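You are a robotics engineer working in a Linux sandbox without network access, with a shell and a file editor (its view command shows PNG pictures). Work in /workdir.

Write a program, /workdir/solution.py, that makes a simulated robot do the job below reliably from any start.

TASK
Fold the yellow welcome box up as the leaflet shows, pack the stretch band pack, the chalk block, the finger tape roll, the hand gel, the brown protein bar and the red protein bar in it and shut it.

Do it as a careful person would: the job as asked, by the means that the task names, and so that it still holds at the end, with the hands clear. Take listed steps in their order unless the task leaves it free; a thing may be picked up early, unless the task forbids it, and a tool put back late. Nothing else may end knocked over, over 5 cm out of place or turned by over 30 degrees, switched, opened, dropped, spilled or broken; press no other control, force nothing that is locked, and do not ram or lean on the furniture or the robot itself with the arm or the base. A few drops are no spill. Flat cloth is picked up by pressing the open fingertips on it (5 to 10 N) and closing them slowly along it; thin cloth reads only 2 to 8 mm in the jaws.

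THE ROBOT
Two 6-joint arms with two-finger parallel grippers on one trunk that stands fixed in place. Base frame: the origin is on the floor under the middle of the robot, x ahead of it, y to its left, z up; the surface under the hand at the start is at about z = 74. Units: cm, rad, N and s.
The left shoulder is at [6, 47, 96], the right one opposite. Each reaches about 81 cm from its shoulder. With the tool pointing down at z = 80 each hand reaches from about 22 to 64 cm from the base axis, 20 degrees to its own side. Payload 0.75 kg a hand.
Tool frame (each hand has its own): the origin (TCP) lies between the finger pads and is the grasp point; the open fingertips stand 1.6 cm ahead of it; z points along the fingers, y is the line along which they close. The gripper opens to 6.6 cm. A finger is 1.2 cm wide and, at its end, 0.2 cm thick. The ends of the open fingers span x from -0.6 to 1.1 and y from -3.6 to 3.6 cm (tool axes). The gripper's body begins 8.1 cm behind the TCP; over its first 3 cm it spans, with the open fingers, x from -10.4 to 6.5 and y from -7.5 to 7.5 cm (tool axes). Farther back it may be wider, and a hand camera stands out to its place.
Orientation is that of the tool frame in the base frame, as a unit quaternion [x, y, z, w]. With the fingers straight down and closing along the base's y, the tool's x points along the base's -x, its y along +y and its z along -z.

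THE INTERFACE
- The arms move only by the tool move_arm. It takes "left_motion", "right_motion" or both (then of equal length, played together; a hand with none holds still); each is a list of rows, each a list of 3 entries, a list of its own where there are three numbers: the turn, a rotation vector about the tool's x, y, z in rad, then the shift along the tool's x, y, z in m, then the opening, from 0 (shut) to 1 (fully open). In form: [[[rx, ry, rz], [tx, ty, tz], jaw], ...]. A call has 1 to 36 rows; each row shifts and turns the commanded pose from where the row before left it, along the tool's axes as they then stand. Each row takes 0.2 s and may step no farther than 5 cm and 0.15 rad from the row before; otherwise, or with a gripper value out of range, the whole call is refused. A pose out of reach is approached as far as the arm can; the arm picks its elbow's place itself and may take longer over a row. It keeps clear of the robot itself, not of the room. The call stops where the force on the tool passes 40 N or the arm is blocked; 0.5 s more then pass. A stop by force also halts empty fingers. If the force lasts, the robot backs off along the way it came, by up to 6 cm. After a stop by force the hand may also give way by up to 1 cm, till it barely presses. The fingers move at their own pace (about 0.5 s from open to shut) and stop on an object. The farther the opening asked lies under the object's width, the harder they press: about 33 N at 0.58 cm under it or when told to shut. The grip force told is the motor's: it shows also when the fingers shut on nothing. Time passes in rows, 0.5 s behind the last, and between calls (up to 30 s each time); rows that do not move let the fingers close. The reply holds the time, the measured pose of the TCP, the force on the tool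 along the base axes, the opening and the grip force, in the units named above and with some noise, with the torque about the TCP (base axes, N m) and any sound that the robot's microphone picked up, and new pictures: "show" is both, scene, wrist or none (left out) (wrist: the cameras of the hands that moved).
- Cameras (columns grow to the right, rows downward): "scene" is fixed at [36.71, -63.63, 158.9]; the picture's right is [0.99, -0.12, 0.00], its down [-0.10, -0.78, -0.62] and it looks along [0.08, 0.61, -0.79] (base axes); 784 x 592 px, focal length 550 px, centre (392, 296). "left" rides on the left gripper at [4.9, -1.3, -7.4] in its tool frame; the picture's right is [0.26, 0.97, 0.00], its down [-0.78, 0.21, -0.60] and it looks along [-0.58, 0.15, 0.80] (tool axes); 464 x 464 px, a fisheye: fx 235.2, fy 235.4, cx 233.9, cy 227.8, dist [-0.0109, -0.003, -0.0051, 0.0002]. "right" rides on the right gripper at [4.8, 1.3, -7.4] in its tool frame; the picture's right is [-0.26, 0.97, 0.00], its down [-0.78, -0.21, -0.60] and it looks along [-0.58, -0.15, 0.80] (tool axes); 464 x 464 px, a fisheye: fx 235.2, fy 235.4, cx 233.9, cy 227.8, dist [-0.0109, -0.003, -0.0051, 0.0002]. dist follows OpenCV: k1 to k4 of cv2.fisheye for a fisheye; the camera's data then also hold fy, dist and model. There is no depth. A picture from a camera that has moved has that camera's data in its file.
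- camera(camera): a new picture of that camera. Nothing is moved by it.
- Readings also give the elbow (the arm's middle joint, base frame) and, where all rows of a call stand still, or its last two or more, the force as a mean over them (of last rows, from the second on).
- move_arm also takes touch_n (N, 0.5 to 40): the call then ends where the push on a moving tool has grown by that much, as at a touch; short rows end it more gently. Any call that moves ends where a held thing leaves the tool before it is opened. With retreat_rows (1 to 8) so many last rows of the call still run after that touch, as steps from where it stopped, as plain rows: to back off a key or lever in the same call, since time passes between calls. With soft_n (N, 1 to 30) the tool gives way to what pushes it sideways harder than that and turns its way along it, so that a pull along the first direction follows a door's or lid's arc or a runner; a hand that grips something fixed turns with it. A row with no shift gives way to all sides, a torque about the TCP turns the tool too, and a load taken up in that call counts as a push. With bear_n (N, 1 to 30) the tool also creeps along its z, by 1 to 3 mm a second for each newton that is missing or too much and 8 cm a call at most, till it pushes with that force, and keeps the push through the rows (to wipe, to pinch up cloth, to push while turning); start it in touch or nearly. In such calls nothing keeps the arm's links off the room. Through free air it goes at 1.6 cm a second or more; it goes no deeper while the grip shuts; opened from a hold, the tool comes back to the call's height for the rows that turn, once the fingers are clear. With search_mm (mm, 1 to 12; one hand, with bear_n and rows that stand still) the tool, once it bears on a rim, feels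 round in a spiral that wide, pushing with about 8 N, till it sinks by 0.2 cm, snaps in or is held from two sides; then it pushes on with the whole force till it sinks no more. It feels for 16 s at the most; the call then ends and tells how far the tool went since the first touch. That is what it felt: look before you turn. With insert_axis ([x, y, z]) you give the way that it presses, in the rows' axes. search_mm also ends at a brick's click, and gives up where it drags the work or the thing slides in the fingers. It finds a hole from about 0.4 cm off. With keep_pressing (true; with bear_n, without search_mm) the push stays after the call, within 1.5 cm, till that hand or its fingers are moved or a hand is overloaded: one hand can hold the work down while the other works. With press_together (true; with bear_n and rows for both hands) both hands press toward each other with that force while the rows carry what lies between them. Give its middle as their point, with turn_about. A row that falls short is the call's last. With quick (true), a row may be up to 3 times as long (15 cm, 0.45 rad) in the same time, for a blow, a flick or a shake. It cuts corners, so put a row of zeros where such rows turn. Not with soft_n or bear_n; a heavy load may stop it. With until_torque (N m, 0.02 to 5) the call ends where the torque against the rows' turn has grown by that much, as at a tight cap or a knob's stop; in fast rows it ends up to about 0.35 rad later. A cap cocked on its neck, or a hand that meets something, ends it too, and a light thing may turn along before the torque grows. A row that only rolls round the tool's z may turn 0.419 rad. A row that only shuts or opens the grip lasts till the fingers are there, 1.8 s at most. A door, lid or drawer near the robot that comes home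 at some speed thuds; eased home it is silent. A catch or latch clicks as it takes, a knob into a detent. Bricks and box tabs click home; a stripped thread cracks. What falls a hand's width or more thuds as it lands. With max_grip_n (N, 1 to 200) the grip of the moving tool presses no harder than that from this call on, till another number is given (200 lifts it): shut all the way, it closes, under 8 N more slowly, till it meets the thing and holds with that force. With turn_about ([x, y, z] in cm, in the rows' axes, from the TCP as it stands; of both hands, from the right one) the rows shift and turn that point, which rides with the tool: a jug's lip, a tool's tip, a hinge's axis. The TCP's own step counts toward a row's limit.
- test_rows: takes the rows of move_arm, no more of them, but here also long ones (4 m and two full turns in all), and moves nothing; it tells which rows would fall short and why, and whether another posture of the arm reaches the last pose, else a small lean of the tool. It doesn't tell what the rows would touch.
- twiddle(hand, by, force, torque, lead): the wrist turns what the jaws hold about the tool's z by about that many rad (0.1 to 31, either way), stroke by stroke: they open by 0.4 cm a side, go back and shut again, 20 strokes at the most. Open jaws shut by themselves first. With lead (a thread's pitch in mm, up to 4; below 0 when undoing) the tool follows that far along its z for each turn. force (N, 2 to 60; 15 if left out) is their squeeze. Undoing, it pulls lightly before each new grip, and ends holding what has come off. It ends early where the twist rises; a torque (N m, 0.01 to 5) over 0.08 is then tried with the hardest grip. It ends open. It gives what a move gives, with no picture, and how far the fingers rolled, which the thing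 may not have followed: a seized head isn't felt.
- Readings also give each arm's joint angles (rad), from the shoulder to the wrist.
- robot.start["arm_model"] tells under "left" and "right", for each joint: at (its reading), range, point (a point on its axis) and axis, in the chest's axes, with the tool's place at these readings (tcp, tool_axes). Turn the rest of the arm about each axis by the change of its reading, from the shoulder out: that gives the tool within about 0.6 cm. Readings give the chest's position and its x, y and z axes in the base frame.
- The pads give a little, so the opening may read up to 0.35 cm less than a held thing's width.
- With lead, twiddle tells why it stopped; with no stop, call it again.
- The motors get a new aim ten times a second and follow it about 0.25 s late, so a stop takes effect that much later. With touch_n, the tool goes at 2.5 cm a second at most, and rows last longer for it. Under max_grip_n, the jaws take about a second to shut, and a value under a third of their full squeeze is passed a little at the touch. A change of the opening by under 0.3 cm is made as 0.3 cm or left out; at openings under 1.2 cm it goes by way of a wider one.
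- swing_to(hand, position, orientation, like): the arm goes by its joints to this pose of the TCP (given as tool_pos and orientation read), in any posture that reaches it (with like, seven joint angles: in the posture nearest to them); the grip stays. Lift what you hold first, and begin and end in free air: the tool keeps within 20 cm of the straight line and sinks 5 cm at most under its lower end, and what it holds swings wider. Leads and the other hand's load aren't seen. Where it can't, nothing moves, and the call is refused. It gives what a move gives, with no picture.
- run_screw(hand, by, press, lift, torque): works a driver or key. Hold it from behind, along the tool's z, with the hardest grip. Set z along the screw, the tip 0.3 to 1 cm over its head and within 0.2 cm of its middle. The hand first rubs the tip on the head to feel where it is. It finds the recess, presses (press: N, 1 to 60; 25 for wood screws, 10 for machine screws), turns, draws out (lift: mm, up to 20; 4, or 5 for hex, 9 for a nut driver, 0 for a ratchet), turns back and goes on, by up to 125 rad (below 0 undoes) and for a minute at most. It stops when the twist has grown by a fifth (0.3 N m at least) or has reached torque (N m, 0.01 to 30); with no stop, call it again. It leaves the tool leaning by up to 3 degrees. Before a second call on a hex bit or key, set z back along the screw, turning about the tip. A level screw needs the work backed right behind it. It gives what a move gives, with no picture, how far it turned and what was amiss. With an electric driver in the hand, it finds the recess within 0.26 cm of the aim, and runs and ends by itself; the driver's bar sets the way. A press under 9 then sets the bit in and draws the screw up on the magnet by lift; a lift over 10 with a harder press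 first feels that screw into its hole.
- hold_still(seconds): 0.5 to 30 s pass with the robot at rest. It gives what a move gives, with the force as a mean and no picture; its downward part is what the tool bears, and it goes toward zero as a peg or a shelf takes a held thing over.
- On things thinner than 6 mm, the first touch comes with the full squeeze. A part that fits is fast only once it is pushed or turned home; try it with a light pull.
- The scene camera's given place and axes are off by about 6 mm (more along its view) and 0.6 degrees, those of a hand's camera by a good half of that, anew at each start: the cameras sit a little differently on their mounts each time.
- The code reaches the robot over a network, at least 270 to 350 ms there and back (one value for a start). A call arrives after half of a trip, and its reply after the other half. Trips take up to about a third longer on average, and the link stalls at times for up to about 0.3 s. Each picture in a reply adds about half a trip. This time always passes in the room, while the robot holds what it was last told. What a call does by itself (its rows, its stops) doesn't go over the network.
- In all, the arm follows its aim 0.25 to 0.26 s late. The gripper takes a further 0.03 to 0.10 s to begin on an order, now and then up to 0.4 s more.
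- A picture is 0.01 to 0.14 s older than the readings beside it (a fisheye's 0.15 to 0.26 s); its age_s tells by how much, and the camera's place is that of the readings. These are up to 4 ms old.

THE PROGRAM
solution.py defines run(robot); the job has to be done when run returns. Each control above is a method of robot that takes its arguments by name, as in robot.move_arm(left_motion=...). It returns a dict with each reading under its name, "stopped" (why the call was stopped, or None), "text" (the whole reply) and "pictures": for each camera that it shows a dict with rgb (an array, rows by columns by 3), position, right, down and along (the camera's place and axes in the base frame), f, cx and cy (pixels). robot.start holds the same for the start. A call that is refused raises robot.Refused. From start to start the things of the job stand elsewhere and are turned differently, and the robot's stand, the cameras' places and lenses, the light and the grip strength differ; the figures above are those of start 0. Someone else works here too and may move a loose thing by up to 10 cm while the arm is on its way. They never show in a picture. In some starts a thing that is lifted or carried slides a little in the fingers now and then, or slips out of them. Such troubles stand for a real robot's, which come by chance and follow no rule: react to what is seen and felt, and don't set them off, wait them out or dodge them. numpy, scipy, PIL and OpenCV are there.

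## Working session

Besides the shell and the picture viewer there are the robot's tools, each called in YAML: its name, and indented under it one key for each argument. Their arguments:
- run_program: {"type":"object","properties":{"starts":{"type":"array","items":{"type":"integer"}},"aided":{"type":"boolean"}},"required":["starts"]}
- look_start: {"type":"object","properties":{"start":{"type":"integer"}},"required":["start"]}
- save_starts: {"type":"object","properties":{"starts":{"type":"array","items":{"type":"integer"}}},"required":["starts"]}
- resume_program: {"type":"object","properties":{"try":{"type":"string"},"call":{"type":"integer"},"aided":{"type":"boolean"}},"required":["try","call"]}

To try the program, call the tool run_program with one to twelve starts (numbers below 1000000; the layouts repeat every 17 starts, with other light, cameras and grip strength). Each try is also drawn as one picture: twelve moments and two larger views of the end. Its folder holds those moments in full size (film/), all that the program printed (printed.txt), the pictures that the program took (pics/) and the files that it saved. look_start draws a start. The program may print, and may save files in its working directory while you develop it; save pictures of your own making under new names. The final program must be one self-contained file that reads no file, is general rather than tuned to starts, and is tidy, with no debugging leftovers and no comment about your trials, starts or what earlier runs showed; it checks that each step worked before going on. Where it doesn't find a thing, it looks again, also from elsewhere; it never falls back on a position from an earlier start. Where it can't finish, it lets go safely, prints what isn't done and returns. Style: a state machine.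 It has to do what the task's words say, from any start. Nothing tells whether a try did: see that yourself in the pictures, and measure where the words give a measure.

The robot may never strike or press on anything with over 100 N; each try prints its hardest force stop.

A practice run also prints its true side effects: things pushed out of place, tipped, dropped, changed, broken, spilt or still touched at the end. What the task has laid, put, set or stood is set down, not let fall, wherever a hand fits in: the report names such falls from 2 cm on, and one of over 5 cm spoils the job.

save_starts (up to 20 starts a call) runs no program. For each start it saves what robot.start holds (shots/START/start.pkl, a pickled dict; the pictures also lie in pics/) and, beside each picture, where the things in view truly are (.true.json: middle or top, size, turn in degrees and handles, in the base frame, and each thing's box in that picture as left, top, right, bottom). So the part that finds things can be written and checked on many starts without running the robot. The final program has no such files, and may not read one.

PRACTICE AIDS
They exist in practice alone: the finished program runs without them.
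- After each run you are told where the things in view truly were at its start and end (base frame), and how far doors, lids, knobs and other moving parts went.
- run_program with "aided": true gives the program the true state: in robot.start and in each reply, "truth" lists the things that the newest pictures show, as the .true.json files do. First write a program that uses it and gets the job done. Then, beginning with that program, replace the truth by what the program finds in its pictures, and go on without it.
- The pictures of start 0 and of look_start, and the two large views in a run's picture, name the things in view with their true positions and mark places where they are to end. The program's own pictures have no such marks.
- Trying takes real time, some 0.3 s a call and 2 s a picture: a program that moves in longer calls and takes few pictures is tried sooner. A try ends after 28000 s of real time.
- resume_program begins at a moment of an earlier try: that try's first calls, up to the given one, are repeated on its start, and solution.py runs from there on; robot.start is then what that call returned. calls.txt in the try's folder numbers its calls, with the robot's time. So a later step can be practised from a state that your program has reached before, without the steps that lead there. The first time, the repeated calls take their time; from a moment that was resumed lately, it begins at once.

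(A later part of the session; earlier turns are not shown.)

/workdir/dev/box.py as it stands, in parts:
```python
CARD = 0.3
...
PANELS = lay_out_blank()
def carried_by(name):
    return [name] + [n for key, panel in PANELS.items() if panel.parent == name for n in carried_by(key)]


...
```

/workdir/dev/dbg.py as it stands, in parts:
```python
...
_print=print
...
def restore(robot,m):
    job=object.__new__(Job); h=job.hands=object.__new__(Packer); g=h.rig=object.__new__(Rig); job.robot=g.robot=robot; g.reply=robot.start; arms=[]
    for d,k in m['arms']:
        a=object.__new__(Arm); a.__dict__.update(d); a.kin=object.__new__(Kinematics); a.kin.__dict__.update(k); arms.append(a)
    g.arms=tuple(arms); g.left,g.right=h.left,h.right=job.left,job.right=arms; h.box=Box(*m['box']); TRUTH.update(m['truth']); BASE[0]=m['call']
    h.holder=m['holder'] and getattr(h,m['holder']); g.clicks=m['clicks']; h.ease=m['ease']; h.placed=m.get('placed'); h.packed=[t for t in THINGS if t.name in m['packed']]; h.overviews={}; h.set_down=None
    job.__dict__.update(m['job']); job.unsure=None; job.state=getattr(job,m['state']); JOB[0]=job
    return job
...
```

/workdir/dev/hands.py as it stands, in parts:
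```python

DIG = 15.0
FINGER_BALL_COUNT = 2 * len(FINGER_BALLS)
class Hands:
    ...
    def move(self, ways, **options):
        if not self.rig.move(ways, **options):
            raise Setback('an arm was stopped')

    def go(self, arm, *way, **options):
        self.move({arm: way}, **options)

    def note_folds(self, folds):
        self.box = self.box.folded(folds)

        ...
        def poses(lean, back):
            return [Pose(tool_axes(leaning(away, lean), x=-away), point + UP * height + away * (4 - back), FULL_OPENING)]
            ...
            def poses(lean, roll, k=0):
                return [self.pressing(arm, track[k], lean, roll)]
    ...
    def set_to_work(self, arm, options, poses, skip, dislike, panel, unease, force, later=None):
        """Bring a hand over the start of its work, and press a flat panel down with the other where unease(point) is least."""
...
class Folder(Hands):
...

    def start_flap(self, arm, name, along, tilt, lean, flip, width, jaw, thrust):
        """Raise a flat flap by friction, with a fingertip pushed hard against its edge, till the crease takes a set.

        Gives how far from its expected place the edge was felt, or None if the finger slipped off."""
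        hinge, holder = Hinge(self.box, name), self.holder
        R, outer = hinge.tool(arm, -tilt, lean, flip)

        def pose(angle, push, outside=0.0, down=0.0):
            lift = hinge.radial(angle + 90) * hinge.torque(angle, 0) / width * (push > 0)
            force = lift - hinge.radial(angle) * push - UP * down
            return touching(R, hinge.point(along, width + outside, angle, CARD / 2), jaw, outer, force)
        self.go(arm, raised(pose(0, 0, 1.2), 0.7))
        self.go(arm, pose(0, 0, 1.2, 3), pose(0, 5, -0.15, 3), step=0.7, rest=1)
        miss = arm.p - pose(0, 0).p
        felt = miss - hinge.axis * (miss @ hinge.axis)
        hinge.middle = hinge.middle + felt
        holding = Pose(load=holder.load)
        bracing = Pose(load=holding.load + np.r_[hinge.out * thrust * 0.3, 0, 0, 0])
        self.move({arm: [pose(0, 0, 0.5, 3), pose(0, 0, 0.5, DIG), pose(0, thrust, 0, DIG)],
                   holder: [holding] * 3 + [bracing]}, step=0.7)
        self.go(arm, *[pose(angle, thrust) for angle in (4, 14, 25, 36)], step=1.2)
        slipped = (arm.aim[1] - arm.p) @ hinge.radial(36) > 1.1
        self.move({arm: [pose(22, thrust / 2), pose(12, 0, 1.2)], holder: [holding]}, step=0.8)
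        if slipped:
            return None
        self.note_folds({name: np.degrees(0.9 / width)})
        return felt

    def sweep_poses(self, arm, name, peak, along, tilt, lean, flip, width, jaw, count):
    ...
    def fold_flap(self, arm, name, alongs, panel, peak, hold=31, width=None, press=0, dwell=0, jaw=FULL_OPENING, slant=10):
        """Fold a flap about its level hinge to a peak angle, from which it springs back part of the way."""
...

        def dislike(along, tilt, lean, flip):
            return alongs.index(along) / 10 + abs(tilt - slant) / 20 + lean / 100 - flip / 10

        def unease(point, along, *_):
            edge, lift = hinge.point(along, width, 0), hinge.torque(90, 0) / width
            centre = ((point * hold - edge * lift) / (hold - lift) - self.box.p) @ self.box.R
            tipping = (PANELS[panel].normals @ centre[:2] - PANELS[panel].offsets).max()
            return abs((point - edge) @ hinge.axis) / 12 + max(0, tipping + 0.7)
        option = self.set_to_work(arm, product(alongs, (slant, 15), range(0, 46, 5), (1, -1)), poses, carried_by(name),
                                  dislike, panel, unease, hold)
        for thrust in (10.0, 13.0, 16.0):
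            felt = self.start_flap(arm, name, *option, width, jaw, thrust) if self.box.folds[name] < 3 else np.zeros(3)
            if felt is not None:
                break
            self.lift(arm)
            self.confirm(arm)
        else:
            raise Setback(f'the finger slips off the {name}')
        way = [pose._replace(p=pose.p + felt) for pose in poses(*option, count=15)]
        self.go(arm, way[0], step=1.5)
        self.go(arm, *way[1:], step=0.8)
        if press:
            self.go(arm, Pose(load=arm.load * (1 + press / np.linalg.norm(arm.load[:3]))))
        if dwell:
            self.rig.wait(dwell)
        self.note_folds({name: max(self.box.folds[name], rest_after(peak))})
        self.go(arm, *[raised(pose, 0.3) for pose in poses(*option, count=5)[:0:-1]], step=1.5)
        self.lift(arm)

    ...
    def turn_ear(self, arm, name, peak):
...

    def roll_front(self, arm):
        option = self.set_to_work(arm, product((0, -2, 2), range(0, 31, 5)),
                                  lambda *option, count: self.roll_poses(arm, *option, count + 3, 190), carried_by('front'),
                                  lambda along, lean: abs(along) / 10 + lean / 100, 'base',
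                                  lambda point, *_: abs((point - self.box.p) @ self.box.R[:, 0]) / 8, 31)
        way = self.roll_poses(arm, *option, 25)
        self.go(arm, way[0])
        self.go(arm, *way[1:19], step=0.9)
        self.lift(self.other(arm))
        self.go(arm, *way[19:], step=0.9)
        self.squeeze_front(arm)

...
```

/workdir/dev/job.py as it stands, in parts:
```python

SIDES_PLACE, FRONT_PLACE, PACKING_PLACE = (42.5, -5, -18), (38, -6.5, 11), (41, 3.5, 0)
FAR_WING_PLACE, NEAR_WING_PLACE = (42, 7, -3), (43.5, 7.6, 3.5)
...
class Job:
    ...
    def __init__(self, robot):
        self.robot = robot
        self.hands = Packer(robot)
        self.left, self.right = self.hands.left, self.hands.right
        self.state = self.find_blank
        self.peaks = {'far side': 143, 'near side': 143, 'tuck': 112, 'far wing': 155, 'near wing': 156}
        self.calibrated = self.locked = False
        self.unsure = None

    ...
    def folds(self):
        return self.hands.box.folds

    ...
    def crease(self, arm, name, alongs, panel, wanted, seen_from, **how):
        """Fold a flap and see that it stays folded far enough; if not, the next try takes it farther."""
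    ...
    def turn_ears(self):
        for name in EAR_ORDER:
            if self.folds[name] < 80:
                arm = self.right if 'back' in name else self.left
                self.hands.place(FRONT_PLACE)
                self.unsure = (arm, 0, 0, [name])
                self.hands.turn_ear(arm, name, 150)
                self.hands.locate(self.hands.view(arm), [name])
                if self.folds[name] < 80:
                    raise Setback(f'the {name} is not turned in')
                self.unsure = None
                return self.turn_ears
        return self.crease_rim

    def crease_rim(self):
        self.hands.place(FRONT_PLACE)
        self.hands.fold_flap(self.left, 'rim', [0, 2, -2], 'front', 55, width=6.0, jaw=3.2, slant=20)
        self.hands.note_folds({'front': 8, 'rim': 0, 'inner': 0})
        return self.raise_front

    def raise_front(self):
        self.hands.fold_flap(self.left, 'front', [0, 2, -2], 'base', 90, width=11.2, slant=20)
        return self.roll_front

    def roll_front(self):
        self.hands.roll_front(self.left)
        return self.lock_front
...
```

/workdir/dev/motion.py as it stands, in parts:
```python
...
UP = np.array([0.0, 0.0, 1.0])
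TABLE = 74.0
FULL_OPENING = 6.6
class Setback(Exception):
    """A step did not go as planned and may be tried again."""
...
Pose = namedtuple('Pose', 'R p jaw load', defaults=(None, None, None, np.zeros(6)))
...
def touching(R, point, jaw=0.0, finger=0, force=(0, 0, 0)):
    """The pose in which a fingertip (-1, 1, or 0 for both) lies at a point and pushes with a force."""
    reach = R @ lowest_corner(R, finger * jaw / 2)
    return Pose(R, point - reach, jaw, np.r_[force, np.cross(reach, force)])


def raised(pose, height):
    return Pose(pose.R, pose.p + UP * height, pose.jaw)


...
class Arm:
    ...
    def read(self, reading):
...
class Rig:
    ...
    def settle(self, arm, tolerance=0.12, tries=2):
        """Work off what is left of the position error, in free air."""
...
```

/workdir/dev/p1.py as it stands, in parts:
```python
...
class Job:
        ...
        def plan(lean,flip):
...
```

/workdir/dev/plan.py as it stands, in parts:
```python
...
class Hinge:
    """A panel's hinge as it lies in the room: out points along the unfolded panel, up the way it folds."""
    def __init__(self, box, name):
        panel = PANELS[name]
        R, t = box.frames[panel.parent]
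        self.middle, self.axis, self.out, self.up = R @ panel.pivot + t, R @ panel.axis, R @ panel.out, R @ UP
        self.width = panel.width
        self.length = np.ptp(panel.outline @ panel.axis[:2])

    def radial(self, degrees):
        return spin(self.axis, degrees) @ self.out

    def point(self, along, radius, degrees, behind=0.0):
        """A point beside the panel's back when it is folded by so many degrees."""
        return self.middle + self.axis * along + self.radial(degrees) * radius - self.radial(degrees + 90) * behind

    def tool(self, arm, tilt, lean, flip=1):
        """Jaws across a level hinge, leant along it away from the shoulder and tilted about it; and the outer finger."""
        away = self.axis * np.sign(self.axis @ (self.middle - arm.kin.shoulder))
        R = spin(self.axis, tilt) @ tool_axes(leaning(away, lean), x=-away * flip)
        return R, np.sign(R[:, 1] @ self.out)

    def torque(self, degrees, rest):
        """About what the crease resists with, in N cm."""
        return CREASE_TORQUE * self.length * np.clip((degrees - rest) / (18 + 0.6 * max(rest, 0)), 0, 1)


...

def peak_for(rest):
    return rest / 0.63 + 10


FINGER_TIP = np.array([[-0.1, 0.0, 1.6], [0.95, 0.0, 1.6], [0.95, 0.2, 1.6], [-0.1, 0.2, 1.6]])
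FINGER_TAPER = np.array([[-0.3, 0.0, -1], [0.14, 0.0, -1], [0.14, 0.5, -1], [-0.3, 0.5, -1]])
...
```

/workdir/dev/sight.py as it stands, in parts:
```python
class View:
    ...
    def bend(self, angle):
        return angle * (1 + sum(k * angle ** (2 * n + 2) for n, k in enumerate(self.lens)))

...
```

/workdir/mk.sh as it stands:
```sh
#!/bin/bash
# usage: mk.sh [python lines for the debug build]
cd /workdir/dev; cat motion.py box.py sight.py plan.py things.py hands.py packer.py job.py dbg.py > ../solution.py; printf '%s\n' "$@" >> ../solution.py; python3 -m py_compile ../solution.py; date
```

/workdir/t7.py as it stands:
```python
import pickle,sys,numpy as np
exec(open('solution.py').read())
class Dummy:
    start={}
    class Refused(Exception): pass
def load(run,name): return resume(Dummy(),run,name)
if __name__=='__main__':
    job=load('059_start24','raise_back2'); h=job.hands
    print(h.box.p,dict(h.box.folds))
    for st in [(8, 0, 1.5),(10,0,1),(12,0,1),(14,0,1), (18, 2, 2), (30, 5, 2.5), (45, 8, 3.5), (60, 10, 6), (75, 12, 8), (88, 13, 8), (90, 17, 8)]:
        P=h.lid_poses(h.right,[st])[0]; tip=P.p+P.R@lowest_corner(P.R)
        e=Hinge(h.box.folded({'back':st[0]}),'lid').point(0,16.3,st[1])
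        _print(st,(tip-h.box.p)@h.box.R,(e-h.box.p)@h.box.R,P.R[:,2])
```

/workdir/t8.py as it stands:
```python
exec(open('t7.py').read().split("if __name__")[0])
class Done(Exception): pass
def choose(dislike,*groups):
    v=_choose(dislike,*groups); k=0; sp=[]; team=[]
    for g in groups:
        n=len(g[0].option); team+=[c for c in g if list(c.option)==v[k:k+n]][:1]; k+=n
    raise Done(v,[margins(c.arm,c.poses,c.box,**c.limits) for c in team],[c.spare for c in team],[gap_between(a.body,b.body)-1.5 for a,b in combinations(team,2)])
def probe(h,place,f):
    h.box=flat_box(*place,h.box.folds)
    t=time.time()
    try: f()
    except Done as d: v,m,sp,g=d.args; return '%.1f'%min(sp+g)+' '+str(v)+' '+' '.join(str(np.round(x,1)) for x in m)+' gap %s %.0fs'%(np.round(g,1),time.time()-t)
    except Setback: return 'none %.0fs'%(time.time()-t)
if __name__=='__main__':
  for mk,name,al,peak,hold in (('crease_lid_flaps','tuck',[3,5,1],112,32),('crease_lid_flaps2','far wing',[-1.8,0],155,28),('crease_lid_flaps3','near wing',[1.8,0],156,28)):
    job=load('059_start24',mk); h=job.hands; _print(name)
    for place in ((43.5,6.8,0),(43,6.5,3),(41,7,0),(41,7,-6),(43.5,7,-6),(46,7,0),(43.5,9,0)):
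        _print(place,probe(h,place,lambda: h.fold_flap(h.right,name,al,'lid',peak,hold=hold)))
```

```bash
cd /workdir && python3 - <<'EOF'
import re
s=open('dev/hands.py').read()
s=s.replace("DIG = 15.0","DIG = 10.0")
old=s[s.index("        hinge, holder = Hinge(self.box, name), self.holder\n"):s.index("        self.go(arm, raised(pose(0, 0, 1.2), 0.7))")]
new='''        hinge, holder = Hinge(self.box, name), self.holder

        def pose(angle, push, outside=0.0, down=0.0):
            R, outer = hinge.tool(arm, max(0, angle - 14) * 0.6 - tilt, lean, flip)
            lift = hinge.radial(angle + 90) * hinge.torque(angle, 0) / width * (push > 0)
            force = lift - hinge.radial(angle) * push - UP * down
            return touching(R, hinge.point(along, width + outside, angle, CARD / 2), jaw, outer, force)
'''
s=s.replace(old,new)
s=s.replace("slipped = (arm.aim[1] - arm.p) @ hinge.radial(36) > 1.1","slipped = (arm.aim[1] - arm.p) @ hinge.out > 1.2")
open('dev/hands.py','w').write(s)
s=open('dev/job.py').read()
s=s.replace("width=6.0, jaw=3.2, slant=20)","width=6.0, jaw=3.2)")
open('dev/job.py','w').write(s)
EOF
./mk.sh; cat > t10.py <<'EOF'
exec(open('t8.py').read().split("if __name__")[0])
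job=load('064_start106','crease_rim'); h=job.hands
for place in ((38,-6.5,11),(36.5,-6.5,13),(39.5,-6.5,9),(38,-8,11),(38,-5,11),(40,-5,11),(40,-5,5),(40,-8,5),(40,-3,15)):
    _print(place,'rim',probe(h,place,lambda: h.fold_flap(h.left,'rim',[0,2,-2],'front',55,width=6.0,jaw=3.2)))
job=load('064_start104','turn_ears4'); h=job.hands
for place in ((38,-6.5,11),(37.2,-6.1,12.6),(39.5,-6.5,9),(38,-8,11),(38,-5,11),(40,-5,11),(40,-5,5),(40,-8,5),(40,-3,15)):
    _print(place,'nfe',probe(h,place,lambda: h.turn_ear(h.left,'near front ear',150)))
EOF
python3 t10.py
```

```text
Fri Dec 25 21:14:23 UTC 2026Traceback (most recent call last):
  File "/workdir/t10.py", line 1, in <module>
    exec(open('t8.py').read().split("if __name__")[0])
    ~~~~^^^^^^^^^^^^^^^^^^^^^^^^^^^^^^^^^^^^^^^^^^^^^^
  File "<string>", line 1
    exec(open('t7.py').read().split("
                                    ^
SyntaxError: unterminated string literal (detected at line 1)
```

```bash
cd /workdir && python3 - <<'EOF'
a=open('t7.py').read().split("if __name__")[0]
b=open('t8.py').read().split("\n",1)[1].split("if __name__")[0]
open('lib.py','w').write(a+b)
s=open('t10.py').read().split("\n",1)[1]
open('t10.py','w').write("exec(open('lib.py').read())\n"+s)
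EOF
python3 t10.py
```

```text
(38, -6.5, 11) rim 1.4 [2, 10, 0, 1, 33, 46, 30, 15] [ 9.5  3.2  9.5 22.8  5.3] [ 9.4  1.6  9.6 25.1  1.5] gap [1.4] 10s
(36.5, -6.5, 13) rim 1.4 [2, 10, 0, 1, 33, 46, 30, 15] [10.4  3.2  7.3 25.1  5.3] [10.   1.6  7.9 26.8  1.5] gap [1.4] 8s
(39.5, -6.5, 9) rim 1.4 [2, 10, 0, 1, 33, 46, 30, 15] [ 8.4  3.2 11.7 20.5  5.3] [ 8.7  1.6 11.3 23.4  1.6] gap [1.4] 9s
(38, -8, 11) rim 1.4 [2, 10, 0, 1, 33, 46, 30, 15] [ 8.7  3.2  9.5 22.8  5.3] [10.2  1.6  9.5 25.2  1.5] gap [1.4] 10s
(38, -5, 11) rim 1.4 [2, 10, 0, 1, 33, 46, 30, 15] [10.2  3.2  9.5 22.8  5.3] [ 8.5  1.6  9.7 25.   1.6] gap [1.4] 9s
(40, -5, 11) rim 1.4 [2, 10, 0, 1, 33, 46, 30, 15] [ 9.3  3.2 11.5 20.8  5.3] [ 7.8  1.6 11.5 23.2  1.4] gap [1.4] 9s
(40, -5, 5) rim 1.4 [2, 10, 0, 1, 33, 46, 30, 15] [ 8.2  3.2 13.7 18.5  5.3] [ 7.3  1.6 12.5 22.2  2.1] gap [1.4] 7s
(40, -8, 5) rim 1.4 [2, 10, 0, 1, 33, 46, 30, 15] [ 6.8  3.2 13.7 18.5  5.3] [ 9.   1.6 12.3 22.4  1.9] gap [1.4] 10s
(40, -3, 15) rim 1.1 [2, 10, 0, 1, 33, 46, 30, 15] [10.8  3.2 10.  22.4  5.3] [ 6.9  1.6 10.9 23.8  1.1] gap [1.4] 7s
(38, -6.5, 11) nfe 0.4 [0, 1, 34, 10, 30, 15] [ 3.3  7.5  0.4 34.7  8.4] [ 8.   3.  14.3 18.   1. ] gap [0.7] 1s
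(37.2, -6.1, 12.6) nfe none 0s
(39.5, -6.5, 9) nfe 1.5 [0, 1, 33, 22, 60, 0] [ 3.   7.5  2.  33.   8.4] [11.4  3.  13.2 20.9  1.9] gap [1.5] 1s
(38, -8, 11) nfe 0.4 [0, 1, 34, 10, 30, 15] [ 2.3  7.5  0.4 34.7  8.4] [ 8.7  3.  14.2 18.   1.1] gap [0.7] 1s
(38, -5, 11) nfe 0.4 [0, 1, 34, 10, 30, 15] [ 4.2  7.5  0.4 34.7  8.4] [ 7.2  3.  14.4 18.   0.9] gap [0.7] 1s
(40, -5, 11) nfe 1.5 [0, 1, 33, 22, 60, 0] [ 3.6  7.5  2.2 32.7  8.4] [10.3  3.  13.8 20.2  2. ] gap [1.5] 1s
(40, -5, 5) nfe 1.6 [5, -1, 33, 16, 60, 15] [ 4.8  7.3  2.5 29.1  9.1] [ 9.3  2.8 14.8 17.1  2. ] gap [1.6] 4s
(40, -8, 5) nfe 1.7 [5, -1, 33, 22, 60, 15] [ 3.   7.3  2.5 29.1  9.1] [12.1  2.5 14.2 18.1  1.7] gap [1.7] 4s
(40, -3, 15) nfe 1.7 [0, 1, 33, 10, 60, 15] [ 4.5  7.5  1.7 33.2  8.4] [ 6.2  3.1 16.3 15.3  2.1] gap [2.] 2s
```

```bash
cd /workdir && python3 - <<'EOF'
s=open('dev/hands.py').read()
old=s[s.index("    def start_flap("):s.index("        self.go(arm, raised(pose(0, 0, 1.2), 0.7))")]
new='''    def edge_pose(self, arm, hinge, angle, along, tilt, lean, flip, width, jaw, push=0.0, outside=0.0, down=0.0):
        """The outer fingertip against a flap's edge. It turns with the flap, for it slips off at a slant of 45 degrees."""
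        R, outer = hinge.tool(arm, -min(tilt, GRIPPING_SLANT - angle), lean, flip)
        lift = hinge.radial(angle + 90) * hinge.torque(angle, 0) / width * (push > 0)
        force = lift - hinge.radial(angle) * push - UP * down
        return touching(R, hinge.point(along, width + outside, angle, CARD / 2), jaw, outer, force)

    def start_flap(self, arm, name, way, thrust):
        """Raise a flat flap by friction, with a fingertip pushed hard against its edge, till the crease takes a set.

        Gives how far from its expected place the edge was felt, or None if the finger slipped off."""
        hinge, holder = Hinge(self.box, name), self.holder

        def pose(angle, *how):
            return self.edge_pose(arm, hinge, angle, *way, *how)
'''
s=s.replace(old,new)
s=s.replace("DIG = 10.0","DIG = 10.0\nGRIPPING_SLANT, SET_ANGLE = 39, 36")
s=s.replace("for angle in (4, 14, 25, 36)]","for angle in (4, 14, 22, 29, SET_ANGLE)]")
s=s.replace("""        if slipped:
            return None
        self.note_folds({name: np.degrees(0.9 / width)})
        return felt
""","""        return None if slipped else felt
""")
s=s.replace("""        def dislike(along, tilt, lean, flip):
            return alongs""","""        def all_poses(*option, count):
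            first, *rest = poses(*option, count=count)
            return [first, self.edge_pose(arm, hinge, SET_ANGLE, *option, width, jaw), *rest]

        def dislike(along, tilt, lean, flip):
            return alongs""")
s=s.replace("(1, -1)), poses, carried_by(name),","(1, -1)), all_poses, carried_by(name),")
s=s.replace("self.start_flap(arm, name, *option, width, jaw, thrust)","self.start_flap(arm, name, (*option, width, jaw), thrust)")
s=s.replace("""            raise Setback(f'the finger slips off the {name}')
""","""            raise Setback(f'the finger slips off the {name}')
        self.note_folds({name: max(self.box.folds[name], np.degrees(0.9 / width))})
""")
open('dev/hands.py','w').write(s)
EOF
./mk.sh; cat > t10.py <<'EOF'
exec(open('lib.py').read())
job=load('064_start106','crease_rim'); h=job.hands
for place in ((39.5,-6.5,9),(40,-6,7)):
  for sl,pk in ((20,55),(20,48),(15,55),(15,48),(15,42)):
    _print(place,sl,pk,'rim',probe(h,place,lambda: h.fold_flap(h.left,'rim',[0,2,-2],'front',pk,width=6.0,jaw=3.2,slant=sl)))
  for jaw in (0,1.5):
    _print(place,jaw,'rim',probe(h,place,lambda: h.fold_flap(h.left,'rim',[0,2,-2],'front',55,width=6.0,jaw=jaw,slant=15)))
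EOF
python3 t10.py
```

```text
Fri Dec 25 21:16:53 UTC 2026
(39.5, -6.5, 9) 20 55 rim 1.0 [2, 20, 0, 1, 33, 46, 30, 15] [ 7.8  2.7 11.4 20.7  5.8] [ 8.7  1.6 11.3 23.4  1.6] gap [1.] 11s
(39.5, -6.5, 9) 20 48 rim 1.0 [2, 20, 0, 1, 33, 46, 30, 15] [ 7.8  2.7 11.4 20.7  5.9] [ 8.7  1.6 11.3 23.4  1.6] gap [1.] 12s
(39.5, -6.5, 9) 15 55 rim 1.0 [2, 15, 0, 1, 33, 46, 30, 15] [ 7.8  3.  11.6 20.6  5.6] [ 8.7  1.6 11.3 23.4  1.6] gap [1.] 13s
(39.5, -6.5, 9) 15 48 rim 1.0 [2, 15, 0, 1, 33, 46, 30, 15] [ 7.8  3.  11.6 20.6  5.9] [ 8.7  1.6 11.3 23.4  1.6] gap [1.] 13s
(39.5, -6.5, 9) 15 42 rim 1.0 [2, 15, 0, 1, 33, 46, 30, 15] [ 7.8  3.  11.6 20.6  5.9] [ 8.7  1.6 11.3 23.4  1.6] gap [1.] 13s
(39.5, -6.5, 9) 0 rim 1.6 [2, 15, 0, 1, 33, 46, 30, 15] [ 8.8  3.  11.3 20.7  8. ] [ 8.7  1.6 11.3 23.4  1.6] gap [1.9] 10s
(39.5, -6.5, 9) 1.5 rim 1.5 [2, 15, 0, 1, 33, 46, 30, 15] [ 8.3  3.  11.4 20.6  6.8] [ 8.7  1.6 11.3 23.4  1.6] gap [1.5] 12s
(40, -6, 7) 20 55 rim 1.0 [2, 20, 0, 1, 33, 46, 30, 15] [ 7.5  2.7 12.7 19.4  5.8] [ 8.   1.6 12.1 22.6  1.8] gap [1.] 10s
(40, -6, 7) 20 48 rim 1.0 [2, 20, 0, 1, 33, 46, 30, 15] [ 7.5  2.7 12.7 19.4  5.9] [ 8.   1.6 12.1 22.6  1.8] gap [1.] 10s
(40, -6, 7) 15 55 rim 1.0 [2, 15, 0, 1, 33, 46, 30, 15] [ 7.5  3.  12.8 19.3  5.6] [ 8.   1.6 12.1 22.6  1.8] gap [1.] 12s
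(40, -6, 7) 15 48 rim 1.0 [2, 15, 0, 1, 33, 46, 30, 15] [ 7.5  3.  12.8 19.3  5.9] [ 8.   1.6 12.1 22.6  1.8] gap [1.] 12s
(40, -6, 7) 15 42 rim 1.0 [2, 15, 0, 1, 33, 46, 30, 15] [ 7.5  3.  12.8 19.3  5.9] [ 8.   1.6 12.1 22.6  1.8] gap [1.] 12s
(40, -6, 7) 0 rim 1.6 [2, 15, 0, 1, 34, 46, 30, 15] [ 8.4  3.  12.6 19.3  8. ] [ 7.9  1.6 12.1 22.6  1.6] gap [1.8] 9s
(40, -6, 7) 1.5 rim 1.5 [2, 15, 0, 1, 33, 46, 30, 15] [ 8.   3.  12.7 19.3  6.8] [ 8.   1.6 12.1 22.6  1.8] gap [1.5] 10s
```

```bash
cd /workdir && cp dev/hands.py dev/hands_old5.py && python3 - <<'EOF'
s=open('dev/hands.py').read()
old=s[s.index("    def edge_pose("):s.index("        self.go(arm, way[0], step=1.5)\n        self.go(arm, *way[1:], step=0.8)")]
new='''    def edge_pose(self, arm, hinge, along, tilt, lean, flip, angle, push=0.0, outside=0.0, down=0.0):
        """The outer fingertip against a flap's edge. It turns with the flap, for it slips off at a slant of 45 degrees."""
        R, outer = hinge.tool(arm, -min(tilt, 37 - angle), lean, flip)
        lift = hinge.radial(angle + 90) * hinge.torque(angle, 0) / hinge.width * (push > 0)
        force = lift - hinge.radial(angle) * push - UP * down
        return touching(R, hinge.point(along, hinge.width + outside, angle, CARD / 2), FULL_OPENING, outer, force)

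    def start_flap(self, arm, hinge, option, peak):
        """Raise a flat flap by friction, with a fingertip pushed hard against its edge, till the crease takes a set.

        Gives how far from its expected place the edge was felt."""
        def pose(*how):
            return self.edge_pose(arm, hinge, *option, *how)
        self.go(arm, raised(pose(0, 0, 1.2), 0.7))
        self.rig.settle(arm, 0.3, 1)
        self.go(arm, pose(0, 0, 1.2, 4), pose(0, 5, -0.15, 4), step=0.7, rest=1)
        miss = arm.p - pose(0).p
        felt = np.clip(miss - hinge.axis * (miss @ hinge.axis), [-0.8, -0.8, -0.5], [0.8, 0.8, 0.25])
        hinge.middle = hinge.middle + felt
        holding = Pose(load=self.holder.load)
        bracing = Pose(load=holding.load + np.r_[hinge.out * THRUST * 0.3, 0, 0, 0])
        self.move({arm: [pose(0, 0, 0.5, 3), pose(0, 0, 0.5, DIG), pose(0, THRUST, 0, DIG)],
                   self.holder: [holding] * 3 + [bracing]}, step=0.7)
        self.go(arm, *[pose(angle, THRUST) for angle in np.linspace(4, peak, 5)], step=1.2)
        self.move({arm: [pose(22, THRUST / 2), pose(12, 0, 1.2)], self.holder: [holding]}, step=0.8)
        return felt

    def sweep_poses(self, arm, name, peak, along, tilt, lean, flip, count):
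        """Poses in which the outer finger's pad gets under a flap's raised edge and takes it over to a peak angle."""
        hinge, rest = Hinge(self.box, name), self.box.folds[name]
        R, outer = hinge.tool(arm, -tilt, lean, flip)
        flush = 88 - tilt
        first = min(hinge.width * np.sin(np.radians(min(rest, 90))), 1.7)
        poses = []
        for angle in np.linspace(rest, peak, count):
            depth = max(first, np.interp(angle, (30, flush), (0.0, 1.7)))
            tip = hinge.point(along, hinge.width, angle, CARD / 2) - hinge.radial(max(angle, flush)) * depth
            push = hinge.radial(angle + 90) * hinge.torque(angle, rest) / (hinge.width - depth * (angle > flush))
            thrust = -hinge.radial(angle) * np.interp(angle, (30, 60), (4, 0)) - UP * 3 * (tip[2] < TABLE + 0.3)
            poses.append(touching(R, tip, FULL_OPENING, outer, push + thrust))
        return [Pose(R, poses[0].p + hinge.out * 1.2, FULL_OPENING, poses[0].load * [0, 0, 1, 0, 0, 0])] + poses

    def fold_flap(self, arm, name, alongs, panel, peak, hold=31, press=0, dwell=0, slant=10):
        """Fold a flap about its level hinge to a peak angle, from which it springs back part of the way.

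        The front wall is started at its rim, where two creases share the bend."""
        flat = self.box.folds[name] < 20
        if flat:
            self.note_folds(dict.fromkeys(ROLLED if name == 'front' else [name], 0.0))
        hinge = Hinge(self.box, name)
        first_hinge, first_peak = (Hinge(self.box, 'rim'), 46) if name == 'front' else (Hinge(self.box, name), 36)

        def poses(*option, count):
            return self.sweep_poses(arm, name, peak, *option, count)

        def all_poses(*option, count):
            first, *rest = poses(*option, count=count)
            return [first] + [self.edge_pose(arm, first_hinge, *option, first_peak)] * flat + rest

        def dislike(along, tilt, lean, flip):
            return alongs.index(along) / 10 + abs(tilt - slant) / 20 + lean / 100 - flip / 10

        def unease(point, along, *_):
            edge, lift = hinge.point(along, hinge.width, 0), hinge.torque(90, 0) / hinge.width
            centre = ((point * hold - edge * lift) / (hold - lift) - self.box.p) @ self.box.R
            tipping = (PANELS[panel].normals @ centre[:2] - PANELS[panel].offsets).max()
            return abs((point - edge) @ hinge.axis) / 12 + max(0, tipping + 0.7)
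        option = self.set_to_work(arm, product(alongs, (slant, 15), range(0, 46, 5), (1, -1)), all_poses, carried_by(name),
                                  dislike, panel, unease, hold)
        felt = np.zeros(3)
        if flat:
            first_hinge = Hinge(self.box, 'rim' if name == 'front' else name)
            felt = self.start_flap(arm, first_hinge, option, first_peak)
            self.note_folds({name: np.degrees(0.9 / hinge.width)})
        way = [pose._replace(p=pose.p + felt) for pose in poses(*option, count=15)]
'''
s=s.replace(old,new)
s=s.replace("DIG = 10.0\nGRIPPING_SLANT, SET_ANGLE = 39, 36","DIG, THRUST = 10.0, 11.0\nROLLED = ('front', 'rim', 'inner')")
open('dev/hands.py','w').write(s)
s=open('dev/plan.py').read()
s=s.replace("        self.width = panel.width\n","        self.width = {'front': 11.2, 'rim': 6.0}.get(name, panel.width)\n")
s=s[:s.index("def peak_for")]+s[s.index("FINGER_TIP = np"):]
open('dev/plan.py','w').write(s)
s=open('dev/job.py').read()
old=s[s.index("    def crease_rim("):s.index("    def roll_front(")]
new='''    def raise_front(self):
        self.hands.place(FRONT_PLACE)
        self.crease(self.left, 'front', [0, 2, -2], 'base', 35, (0, 8), slant=20)
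        return self.roll_front

'''
s=s.replace(old,new).replace("return self.crease_rim","return self.raise_front").replace("'near side': 143, ","'near side': 143, 'front': 90, ")
open('dev/job.py','w').write(s)
s=open('dev/dbg.py').read()
s=s.replace("job.state=getattr(job,m['state'])","job.peaks.setdefault('front',90); job.state=getattr(job,{'crease_rim':'raise_front'}.get(m['state'],m['state']))")
open('dev/dbg.py','w').write(s)
EOF
./mk.sh; cat > t10.py <<'EOF'
exec(open('lib.py').read())
import sys
places=[(39.5,-6.5,9),(41,-6,5),(41,-6,0),(42.5,-5,5),(41,-3,5),(41,-3,12)]
for place in places[int(sys.argv[1])::2]:
    _print(place)
    for mk,nm,arm in(('turn_ears','far back ear','right'),('turn_ears2','near back ear','right'),('turn_ears3','far front ear','left'),('turn_ears4','near front ear','left')):
        job=load('064_start104',mk); h=job.hands
        _print('  ',nm,probe(h,place,lambda: h.turn_ear(getattr(h,arm),nm,150)))
    job=load('064_start106','crease_rim'); h=job.hands
    _print('   front',probe(h,place,lambda: h.fold_flap(h.left,'front',[0,2,-2],'base',90,slant=20)))
    job=load('064_start107','roll_front'); h=job.hands
    _print('   roll',probe(h,place,lambda: h.roll_front(h.left)))
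EOF
python3 t10.py 0 > o0.txt & python3 t10.py 1 > o1.txt; wait; cat o0.txt o1.txt
```

```text
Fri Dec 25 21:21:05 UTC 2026
(39.5, -6.5, 9)
   far back ear 1.5 [0, 1, 37, 34, 30, 0] [ 1.7  7.5 21.8 11.  13.5] [ 6.6  2.9  9.4 24.4  1.9] gap [1.8] 0s
   near back ear 2.0 [0, 1, 38, 40, 0, -15] [11.3  7.5  4.7 27.   9. ] [ 8.8  2.5 11.6 22.   2.9] gap [2.] 2s
   far front ear 1.5 [15, -1, 25, 10, 30, 15] [ 1.5  6.9 17.4 16.2 11.7] [ 9.5  3.  13.5 18.8  1.5] gap [2.4] 1s
   near front ear 1.5 [0, 1, 33, 22, 60, 0] [ 3.   7.5  2.  33.   8.4] [11.4  3.  13.2 20.9  1.9] gap [1.5] 1s
   front 1.5 [0, 20, 0, 1, 25, 10, 0, 15] [ 4.5  2.7  9.8 22.7  2.9] [ 9.2  3.2 14.3 21.3  1.5] gap [2.4] 1s
   roll 1.5 [0, 5, 24, 16, 0, 15] [ 2.   7.5  9.4 24.3  4.1] [11.6  3.2 13.8 21.9  1.5] gap [2.] 1s
(41, -6, 0)
   far back ear 1.5 [0, 1, 29, 22, -60, 0] [ 1.7  7.5 22.  11.1 13.5] [ 4.5  3.  11.8 21.7  2.3] gap [1.5] 0s
   near back ear 1.7 [0, 1, 46, 16, -60, -15] [10.   7.5  4.2 26.8  9. ] [ 2.1  2.8 18.1 13.5  2.4] gap [1.7] 2s
   far front ear -0.1 [15, -1, 26, 22, 30, 0] [-0.1  6.7 19.4 12.8 11.4] [10.9  3.4 11.7 23.4  0.2] gap [0.1] 0s
   near front ear 1.6 [5, -1, 33, 10, 60, 15] [ 4.3  7.3  3.7 27.5  9.2] [ 8.   3.1 16.  15.7  1.6] gap [1.6] 3s
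   front 1.7 [0, 20, 0, 1, 25, 10, 0, 15] [ 3.3  2.7 14.5 17.8  2.9] [ 8.5  3.2 15.  20.6  1.7] gap [2.1] 1s
   roll 1.5 [0, 10, 24, 16, 0, 15] [ 2.2  7.5 13.2 22.3  3.8] [11.1  3.2 14.2 21.5  1.5] gap [2.1] 1s
(41, -3, 5)
   far back ear 1.1 [5, 1, 28, 28, -60, 0] [ 1.1  7.2 22.  11.  12.7] [ 6.5  2.7 11.2 22.5  1.8] gap [1.3] 1s
   near back ear 1.7 [0, 1, 45, 34, -60, -15] [ 8.6  7.5  5.1 26.1  9. ] [ 7.   1.8 16.5 15.6  1.8] gap [1.7] 3s
   far front ear 1.6 [15, -1, 25, 10, 30, 15] [ 2.1  6.8 19.3 13.9 11.5] [ 7.2  3.  14.7 17.6  1.6] gap [2.2] 3s
   near front ear 1.6 [5, -1, 33, 16, 60, 15] [ 5.7  7.3  3.  28.2  9.1] [ 7.8  2.8 15.8 16.   1.9] gap [1.6] 3s
   front 1.8 [0, 20, 0, 1, 25, 10, 0, 15] [ 5.4  2.7 12.7 19.6  2.9] [ 6.9  3.2 15.4 20.   1.8] gap [2.5] 1s
   roll 1.5 [0, 0, 24, 16, 0, 15] [ 2.5  7.5 13.2 20.8  3.9] [ 9.3  3.2 14.8 20.7  1.5] gap [1.5] 1s
(41, -6, 5)
   far back ear 1.5 [5, 1, 22, 10, 30, 0] [ 2.4  7.2 22.  11.  12.7] [ 3.2  3.6  8.  25.3  1.8] gap [1.5] 1s
   near back ear 1.6 [0, 1, 38, 40, 0, -15] [10.3  7.5  5.1 26.1  9. ] [ 8.3  2.5 13.4 20.4  3.8] gap [1.6] 2s
   far front ear 0.6 [15, -1, 26, 22, 30, 0] [ 0.6  6.8 19.4 13.8 11.5] [10.9  3.4 11.9 23.2  0.6] gap [0.7] 0s
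   near front ear 1.7 [5, -1, 33, 22, 60, 15] [ 3.9  7.3  3.  28.1  9.1] [10.6  2.5 15.2 17.   1.7] gap [1.8] 4s
   front 1.7 [0, 20, 0, 1, 25, 10, 0, 15] [ 3.8  2.7 12.7 19.6  2.9] [ 8.4  3.2 15.4 20.2  1.7] gap [2.5] 1s
   roll 1.5 [0, 10, 24, 16, 0, 15] [ 2.2  7.5 11.4 23.8  3.8] [10.8  3.2 14.8 21.   1.5] gap [1.8] 1s
(42.5, -5, 5)
   far back ear 1.2 [5, 1, 29, 34, 0, 0] [ 1.2  7.2 23.5  9.5 12.7] [ 7.   3.3 11.2 23.3  1.6] gap [1.2] 0s
   near back ear 1.6 [0, 1, 46, 16, -60, -15] [ 9.1  7.5  6.3 24.6  9. ] [ 2.4  2.8 19.1 12.6  2.4] gap [1.6] 2s
   far front ear 0.3 [15, -1, 26, 22, 30, 0] [ 0.3  6.8 20.5 12.3 11.5] [ 9.6  3.4 13.4 21.7  0.6] gap [0.7] 0s
   near front ear 1.7 [5, -1, 33, 22, 60, 15] [ 4.   7.3  4.  26.7  9.1] [ 9.4  2.5 16.7 15.6  1.7] gap [1.8] 4s
   front 1.6 [0, 20, 0, 1, 25, 10, 0, 15] [ 3.6  2.7 14.2 18.1  2.9] [ 7.2  3.2 16.9 18.8  1.6] gap [2.5] 1s
   roll 1.5 [0, 10, 24, 16, 0, 15] [ 2.2  7.5 12.9 22.3  3.8] [ 9.6  3.2 16.3 19.5  1.5] gap [1.8] 1s
(41, -3, 12)
   far back ear 1.6 [10, 1, 28, 34, -60, 0] [ 1.6  6.9 22.3 10.4 11.8] [ 7.8  2.4 10.7 23.2  1.6] gap [2.] 1s
   near back ear 2.0 [0, 1, 38, 40, 0, -15] [ 8.7  7.5  6.6 25.1  9. ] [10.3  2.5 12.7 21.2  2.9] gap [2.] 2s
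   far front ear 1.5 [10, -1, 25, 10, 30, 15] [ 1.7  7.1 18.9 15.  12.3] [ 6.9  3.  15.3 17.   1.5] gap [2.2] 1s
   near front ear 1.5 [0, 1, 33, 22, 60, 0] [ 4.4  7.5  2.9 31.9  8.4] [ 8.8  3.  14.9 19.   2. ] gap [1.5] 1s
   front 1.5 [0, 20, 0, 1, 33, 10, 90, 0] [ 6.   2.7 10.2 22.3  2.9] [ 6.1  3.4 16.2 19.2  1.5] gap [1.7] 1s
   roll 1.5 [0, 0, 24, 16, 0, 15] [ 2.9  7.5 10.7 21.8  3.9] [ 8.9  3.2 15.7 19.9  1.5] gap [2.2] 1s
```

```bash
cd /workdir && sed -i 's/(42.5, -5, -18), (38, -6.5, 11)/(42.5, -5, -18), (40.3, -4.8, 11)/' dev/job.py && awk '/MARK pack /{p=1} p' runs/064_start109/dbg.txt | cut -c1-210 | head -40; awk '/MARK pack /{p=1} /MARK pack3/{p=0} p' runs/064_start107/dbg.txt | cut -c1-210; ./mk.sh "RESUME=('064_start106','crease_rim')" "STOP_AT='crease_lid_flaps'"
```

```text
== MARK pack #329 t=865
#331   I stretc (array([44.89, 35.66, 74.  ]), 178, 0.4) T ([45.7, 35.3, 75.0], -3.0, 0)
#333   I stretc (array([44.85, 35.67, 74.  ]), 178, 0.2) T ([45.7, 35.3, 75.0], -3.0, 0)
#333   choose carry [180, 0, 10] [0.28] 0.0s
#335   I stretc (array([44.83, 35.57, 74.  ]), 177, 0.2) T ([45.7, 35.3, 75.0], -3.0, 0)
#336 lower l d [ 0.13  0.09 -0.24] F [-4.  2.  2.] op 6.10 
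#339 lower l d [-0.14 -0.03 -0.04] F [-5.  1.  2.] op 6.10 
#340 carry l d [ 0.18 -0.03 -0.02] F [-4.  1.  2.] op 4.53 
!! #341 STOP stopped in row 14 (left hand): the held thing left the tool; the commanded pose is now the measured one
!! #341 pack: an arm was stopped
#342 let_go l d [-0.02 -0.01 -0.01] F [ 0. -1.  0.] op 0.00 
#343 put_down l d [ 0.01  0.04 -0.01] F [-0.  0.  0.] op 0.60 
#344 put_down l d [-0.01  0.03 -0.01] F [ 0. -0.  0.] op 6.60 
#349   V [41.02  3.89] 0.2 q 0.72 {} T 41.3 3.4 1/0 back=38 fbe=90 ffe=90 fs=89 front=90 inner=89 rim=90 tuck=67
== MARK pack2 #349 t=902
#351   I stretc (array([43.57, 15.18, 74.  ]), 3, 0.6) T ([44.2, 14.7, 75.0], 3.0, 0)
#353   I stretc (array([43.61, 15.11, 74.  ]), 3, 0.3) T ([44.2, 14.7, 75.0], 3.0, 0)
!! #353 pack: a place is out of reach
#357   V [41.03  3.86] 0.3 q 0.71 {} T 41.3 3.4 1/0 back=38 fbe=90 ffe=90 fs=89 front=90 inner=89 rim=90 tuck=67
== MARK pack3 #357 t=916
#359   I stretc (array([43.57, 15.22, 74.  ]), 3, 0.7) T ([44.2, 14.7, 75.0], 3.0, 0)
#361   I stretc (array([43.59, 15.1 , 74.  ]), 3, 0.3) T ([44.2, 14.7, 75.0], 3.0, 0)
!! #361 pack: a place is out of reach
#365   V [41.02  3.82] 0.4 q 0.71 {} T 41.3 3.4 1/0 back=38 fbe=90 ffe=90 fs=89 front=90 inner=89 rim=90 tuck=67
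== MARK pack4 #365 t=930
#367   I stretc (array([43.56, 15.18, 74.  ]), 4, 0.6) T ([44.2, 14.7, 75.0], 3.0, 0)
#369   I stretc (array([43.61, 15.09, 74.  ]), 3, 0.3) T ([44.2, 14.7, 75.0], 3.0, 0)
!! #369 pack: a place is out of reach
#373   V [41.02  3.86] 0.3 q 0.71 {} T 41.3 3.4 1/0 back=38 fbe=90 ffe=90 fs=89 front=90 inner=89 rim=90 tuck=67
== MARK pack5 #373 t=944
#375   I stretc (array([43.56, 15.14, 74.  ]), 3, 0.6) T ([44.2, 14.7, 75.0], 3.0, 0)
#377   I stretc (array([43.6 , 15.13, 74.  ]), 3, 0.3) T ([44.2, 14.7, 75.0], 3.0, 0)
!! #377 pack: a place is out of reach
== MARK give_up #379 t=955
!! #379 Not done: the stretch band pack is not packed; the chalk block is not packed; the finger tape roll is not packed; the hand gel is not packed; the brown protein bar is not packed; the red protein bar is 
== MARK pack #329 t=857
#331   I stretc (array([46.74, 35.34, 74.  ]), 11, 0.2) T ([46.5, 35.3, 75.0], 10.0, 0)
#333   I stretc (array([46.7 , 35.31, 74.  ]), 11, 0.1) T ([46.5, 35.3, 75.0], 10.0, 0)
#333   choose carry [0, 0, 0] [0.61] 0.1s
#335   I stretc (array([46.58, 35.33, 74.  ]), 11, 0.0) T ([46.5, 35.3, 75.0], 10.0, 0)
#336 lower l d [-0.07  0.17  0.01] F [ 1. -0.  2.] op 6.09 
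#338 lower l d [ 0.01 -0.11  0.05] F [ 1. -1.  2.] op 6.09 
#339 carry l d [-0.23 -0.11 -0.12] F [0. 1. 3.] op 4.54 
#341   V [40.65  3.64] 0.9 q 0.88 {} T 40.7 3.2 1/0 back=38 fbe=90 front=90 inner=89 nbe=89 ns=89 rim=90 tuck=65
#342 lower l d [-0.1   0.1  -0.07] F [1. 1. 2.] op 4.54 
#345 lower l d [-0.01 -0.12  0.09] F [ 1. -1.  2.] op 4.54 
#346 put_down l d [-0.06 -0.04 -0.1 ] F [ 1. -1.  1.] op 5.23 
#347 put_down l d [-0.17 -0.02 -0.17] F [-1. -1. -4.] op 6.59 
== MARK pack2 #348 t=892
#348   I chalk  (array([46.75, 26.8 , 74.  ]), 93, 0.3) T ([46.5, 26.7, 75.1], -87.0, 0)
#350   I chalk  (array([46.65, 26.79, 74.  ]), 93, 0.2) T ([46.5, 26.7, 75.1], -87.0, 0)
#350   choose carry [270, 0, 10] [-0.23] 0.1s
#352   I chalk  (array([46.63, 26.87, 74.  ]), 93, 0.2) T ([46.5, 26.7, 75.1], -87.0, 0)
#353 lower l d [-0.12  0.06  0.05] F [-5.  2.  2.] op 6.59 
#355 lower l d [-0.   -0.02 -0.03] F [-5.  3.  3.] op 6.59 
#356 carry l d [0.18 0.02 0.01] F [-4.  2.  2.] op 5.14 
#358   V [40.99  3.72] 0.4 q 0.64 {} T 40.7 3.2 1/0 back=38 fbe=90 ffe=90 fs=89 front=90 inner=89 rim=90 tuck=65
#359 lower l d [-0.04  0.19 -0.09] F [-7. 10.  1.] op 5.14 
#362 lower l d [-0.18  0.09  0.01] F [-9. 10.  2.] op 5.14 
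#363 put_down l d [-0.11 -0.01 -0.01] F [-9. 11.  2.] op 5.84 
#364 put_down l d [-0.05  0.15 -0.12] F [ 2. -2. -2.] op 6.59 
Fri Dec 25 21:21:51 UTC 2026
```

resume_program:
  try: "064_start106"
  call: 167
  aided: true

```text
start 106: the program ran to its end; ended at 632 s after 79 calls; force stops 0; side effects: none; picture: runs/069_start106/film.png
truly, at the start (base frame, cm): yellow welcome box middle [41.6, -0.7, 74.1], turned -153.0 degrees; stretch band pack middle [45.7, 34.3, 75.0], turned 7.0 degrees; yellow welcome box inside top [41.7, -0.9, 74.3], turned -153.0 degrees; chalk block middle [45.3, 26.7, 75.1], turned -86.0 degrees; finger tape roll middle [56.2, 34.0, 75.2], turned -110.0 degrees; hand gel middle [54.9, 24.8, 75.0], turned -5.0 degrees; brown protein bar middle [32.7, 25.2, 74.9], turned 7.0 degrees; red protein bar middle [34.0, 33.0, 74.9], turned -22.0 degrees; yellow welcome box right front ear middle [24.6, 3.3, 74.1], turned to -0.0 degrees (shut 90.0, open 0.0); yellow welcome box front wall middle [36.5, 9.5, 74.1], turned to -0.0 degrees (shut 90.0, open 0.0); yellow welcome box wall top middle [35.1, 12.2, 74.1], turned to -0.0 degrees (shut 90.0, open 0.0); yellow welcome box right side middle [29.6, -6.7, 74.1], turned to 0.0 degrees (shut 90.0, open 0.0); yellow welcome box inner wall middle [33.8, 15.0, 74.1], turned to -0.0 degrees (shut 90.0, open 0.0); yellow welcome box right back ear middle [34.7, -16.8, 74.1], turned to 0.0 degrees (shut 90.0, open 0.0); yellow welcome box left front ear middle [48.6, 15.3, 74.1], turned to -0.0 degrees (shut 90.0, open 0.0); yellow welcome box back wall middle [46.8, -10.9, 74.1], turned to -0.0 degrees (shut 90.0, open 0.0)
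truly, at the end (base frame, cm): yellow welcome box middle [38.5, -5.8, 74.2], turned -168.0 degrees; stretch band pack middle [45.7, 34.3, 75.0], turned 7.0 degrees; yellow welcome box inside top [38.5, -6.0, 74.3], turned -168.0 degrees; chalk block middle [45.3, 26.7, 75.1], turned -86.0 degrees; finger tape roll middle [56.2, 34.0, 75.2], turned -110.0 degrees; hand gel middle [54.9, 24.8, 75.0], turned -5.0 degrees; brown protein bar middle [32.7, 25.2, 74.9], turned 7.0 degrees; red protein bar middle [34.0, 33.0, 74.9], turned -22.0 degrees; yellow welcome box right lid wing middle [31.0, -30.5, 74.2], turned to 0.3 degrees (shut 90.0, open 0.0); yellow welcome box lid middle [43.1, -27.7, 74.1], turned to 0.1 degrees (shut 90.0, open 0.0); yellow welcome box right back ear middle [32.4, -15.6, 77.2], turned to 89.4 degrees (shut 90.0, open 0.0); yellow welcome box lid flap middle [45.2, -37.9, 74.2], turned to 0.6 degrees (shut 90.0, open 0.0); yellow welcome box back wall middle [40.8, -17.0, 74.2], turned to -0.1 degrees (shut 90.0, open 0.0); dumbbell bar middle [36.5, 52.0, 76.1], turned 89.0 degrees; star collar middle [45.5, 46.0, 74.9], turned -56.0 degrees; yellow welcome box inner wall middle [35.1, 10.2, 78.4], turned to 15.7 degrees (shut 90.0, open 0.0)
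truly, parts that move: yellow welcome box right front ear turns from 90 (shut) to 0 (open) degrees: -0 at the start, -0 to 88.7 on the way, 88.3 at the end; yellow welcome box front wall turns from 90 (shut) to 0 (open) degrees: -0 at the start, -0.1 to 69.1 on the way, 22.3 at the end; yellow welcome box wall top turns from 90 (shut) to 0 (open) degrees: -0 at the start, -0 to 17.4 on the way, 4.6 at the end; yellow welcome box right side turns from 90 (shut) to 0 (open) degrees: 0 at the start, 0 to 85.1 on the way, 84.7 at the end; yellow welcome box inner wall turns from 90 (shut) to 0 (open) degrees: -0 at the start, -0 to 37.2 on the way, 15.7 at the end; yellow welcome box right back ear turns from 90 (shut) to 0 (open) degrees: 0 at the start, 0 to 89.7 on the way, 89.4 at the end; yellow welcome box left front ear turns from 90 (shut) to 0 (open) degrees: -0 at the start, -0 to 88.5 on the way, 88.2 at the end; yellow welcome box back wall turns from 90 (shut) to 0 (open) degrees: -0 at the start, -0.4 to 0.1 on the way, -0.1 at the end
#218 lock_front: the box is not seen as expected
#225 lock_front: the box is not seen as expected
#231 lock_front: the box is not seen as expected
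#237 lock_front: the box is not seen as expected
#243 lock_front: the box is not seen as expected
#245 Not done: the box is not folded up; the stretch band pack is not packed; the chalk block is not packed; the finger tape roll is not packed; the hand gel is not packed; the brown protein bar is not packed; the red protein bar is not packed; the lid is not shut
```

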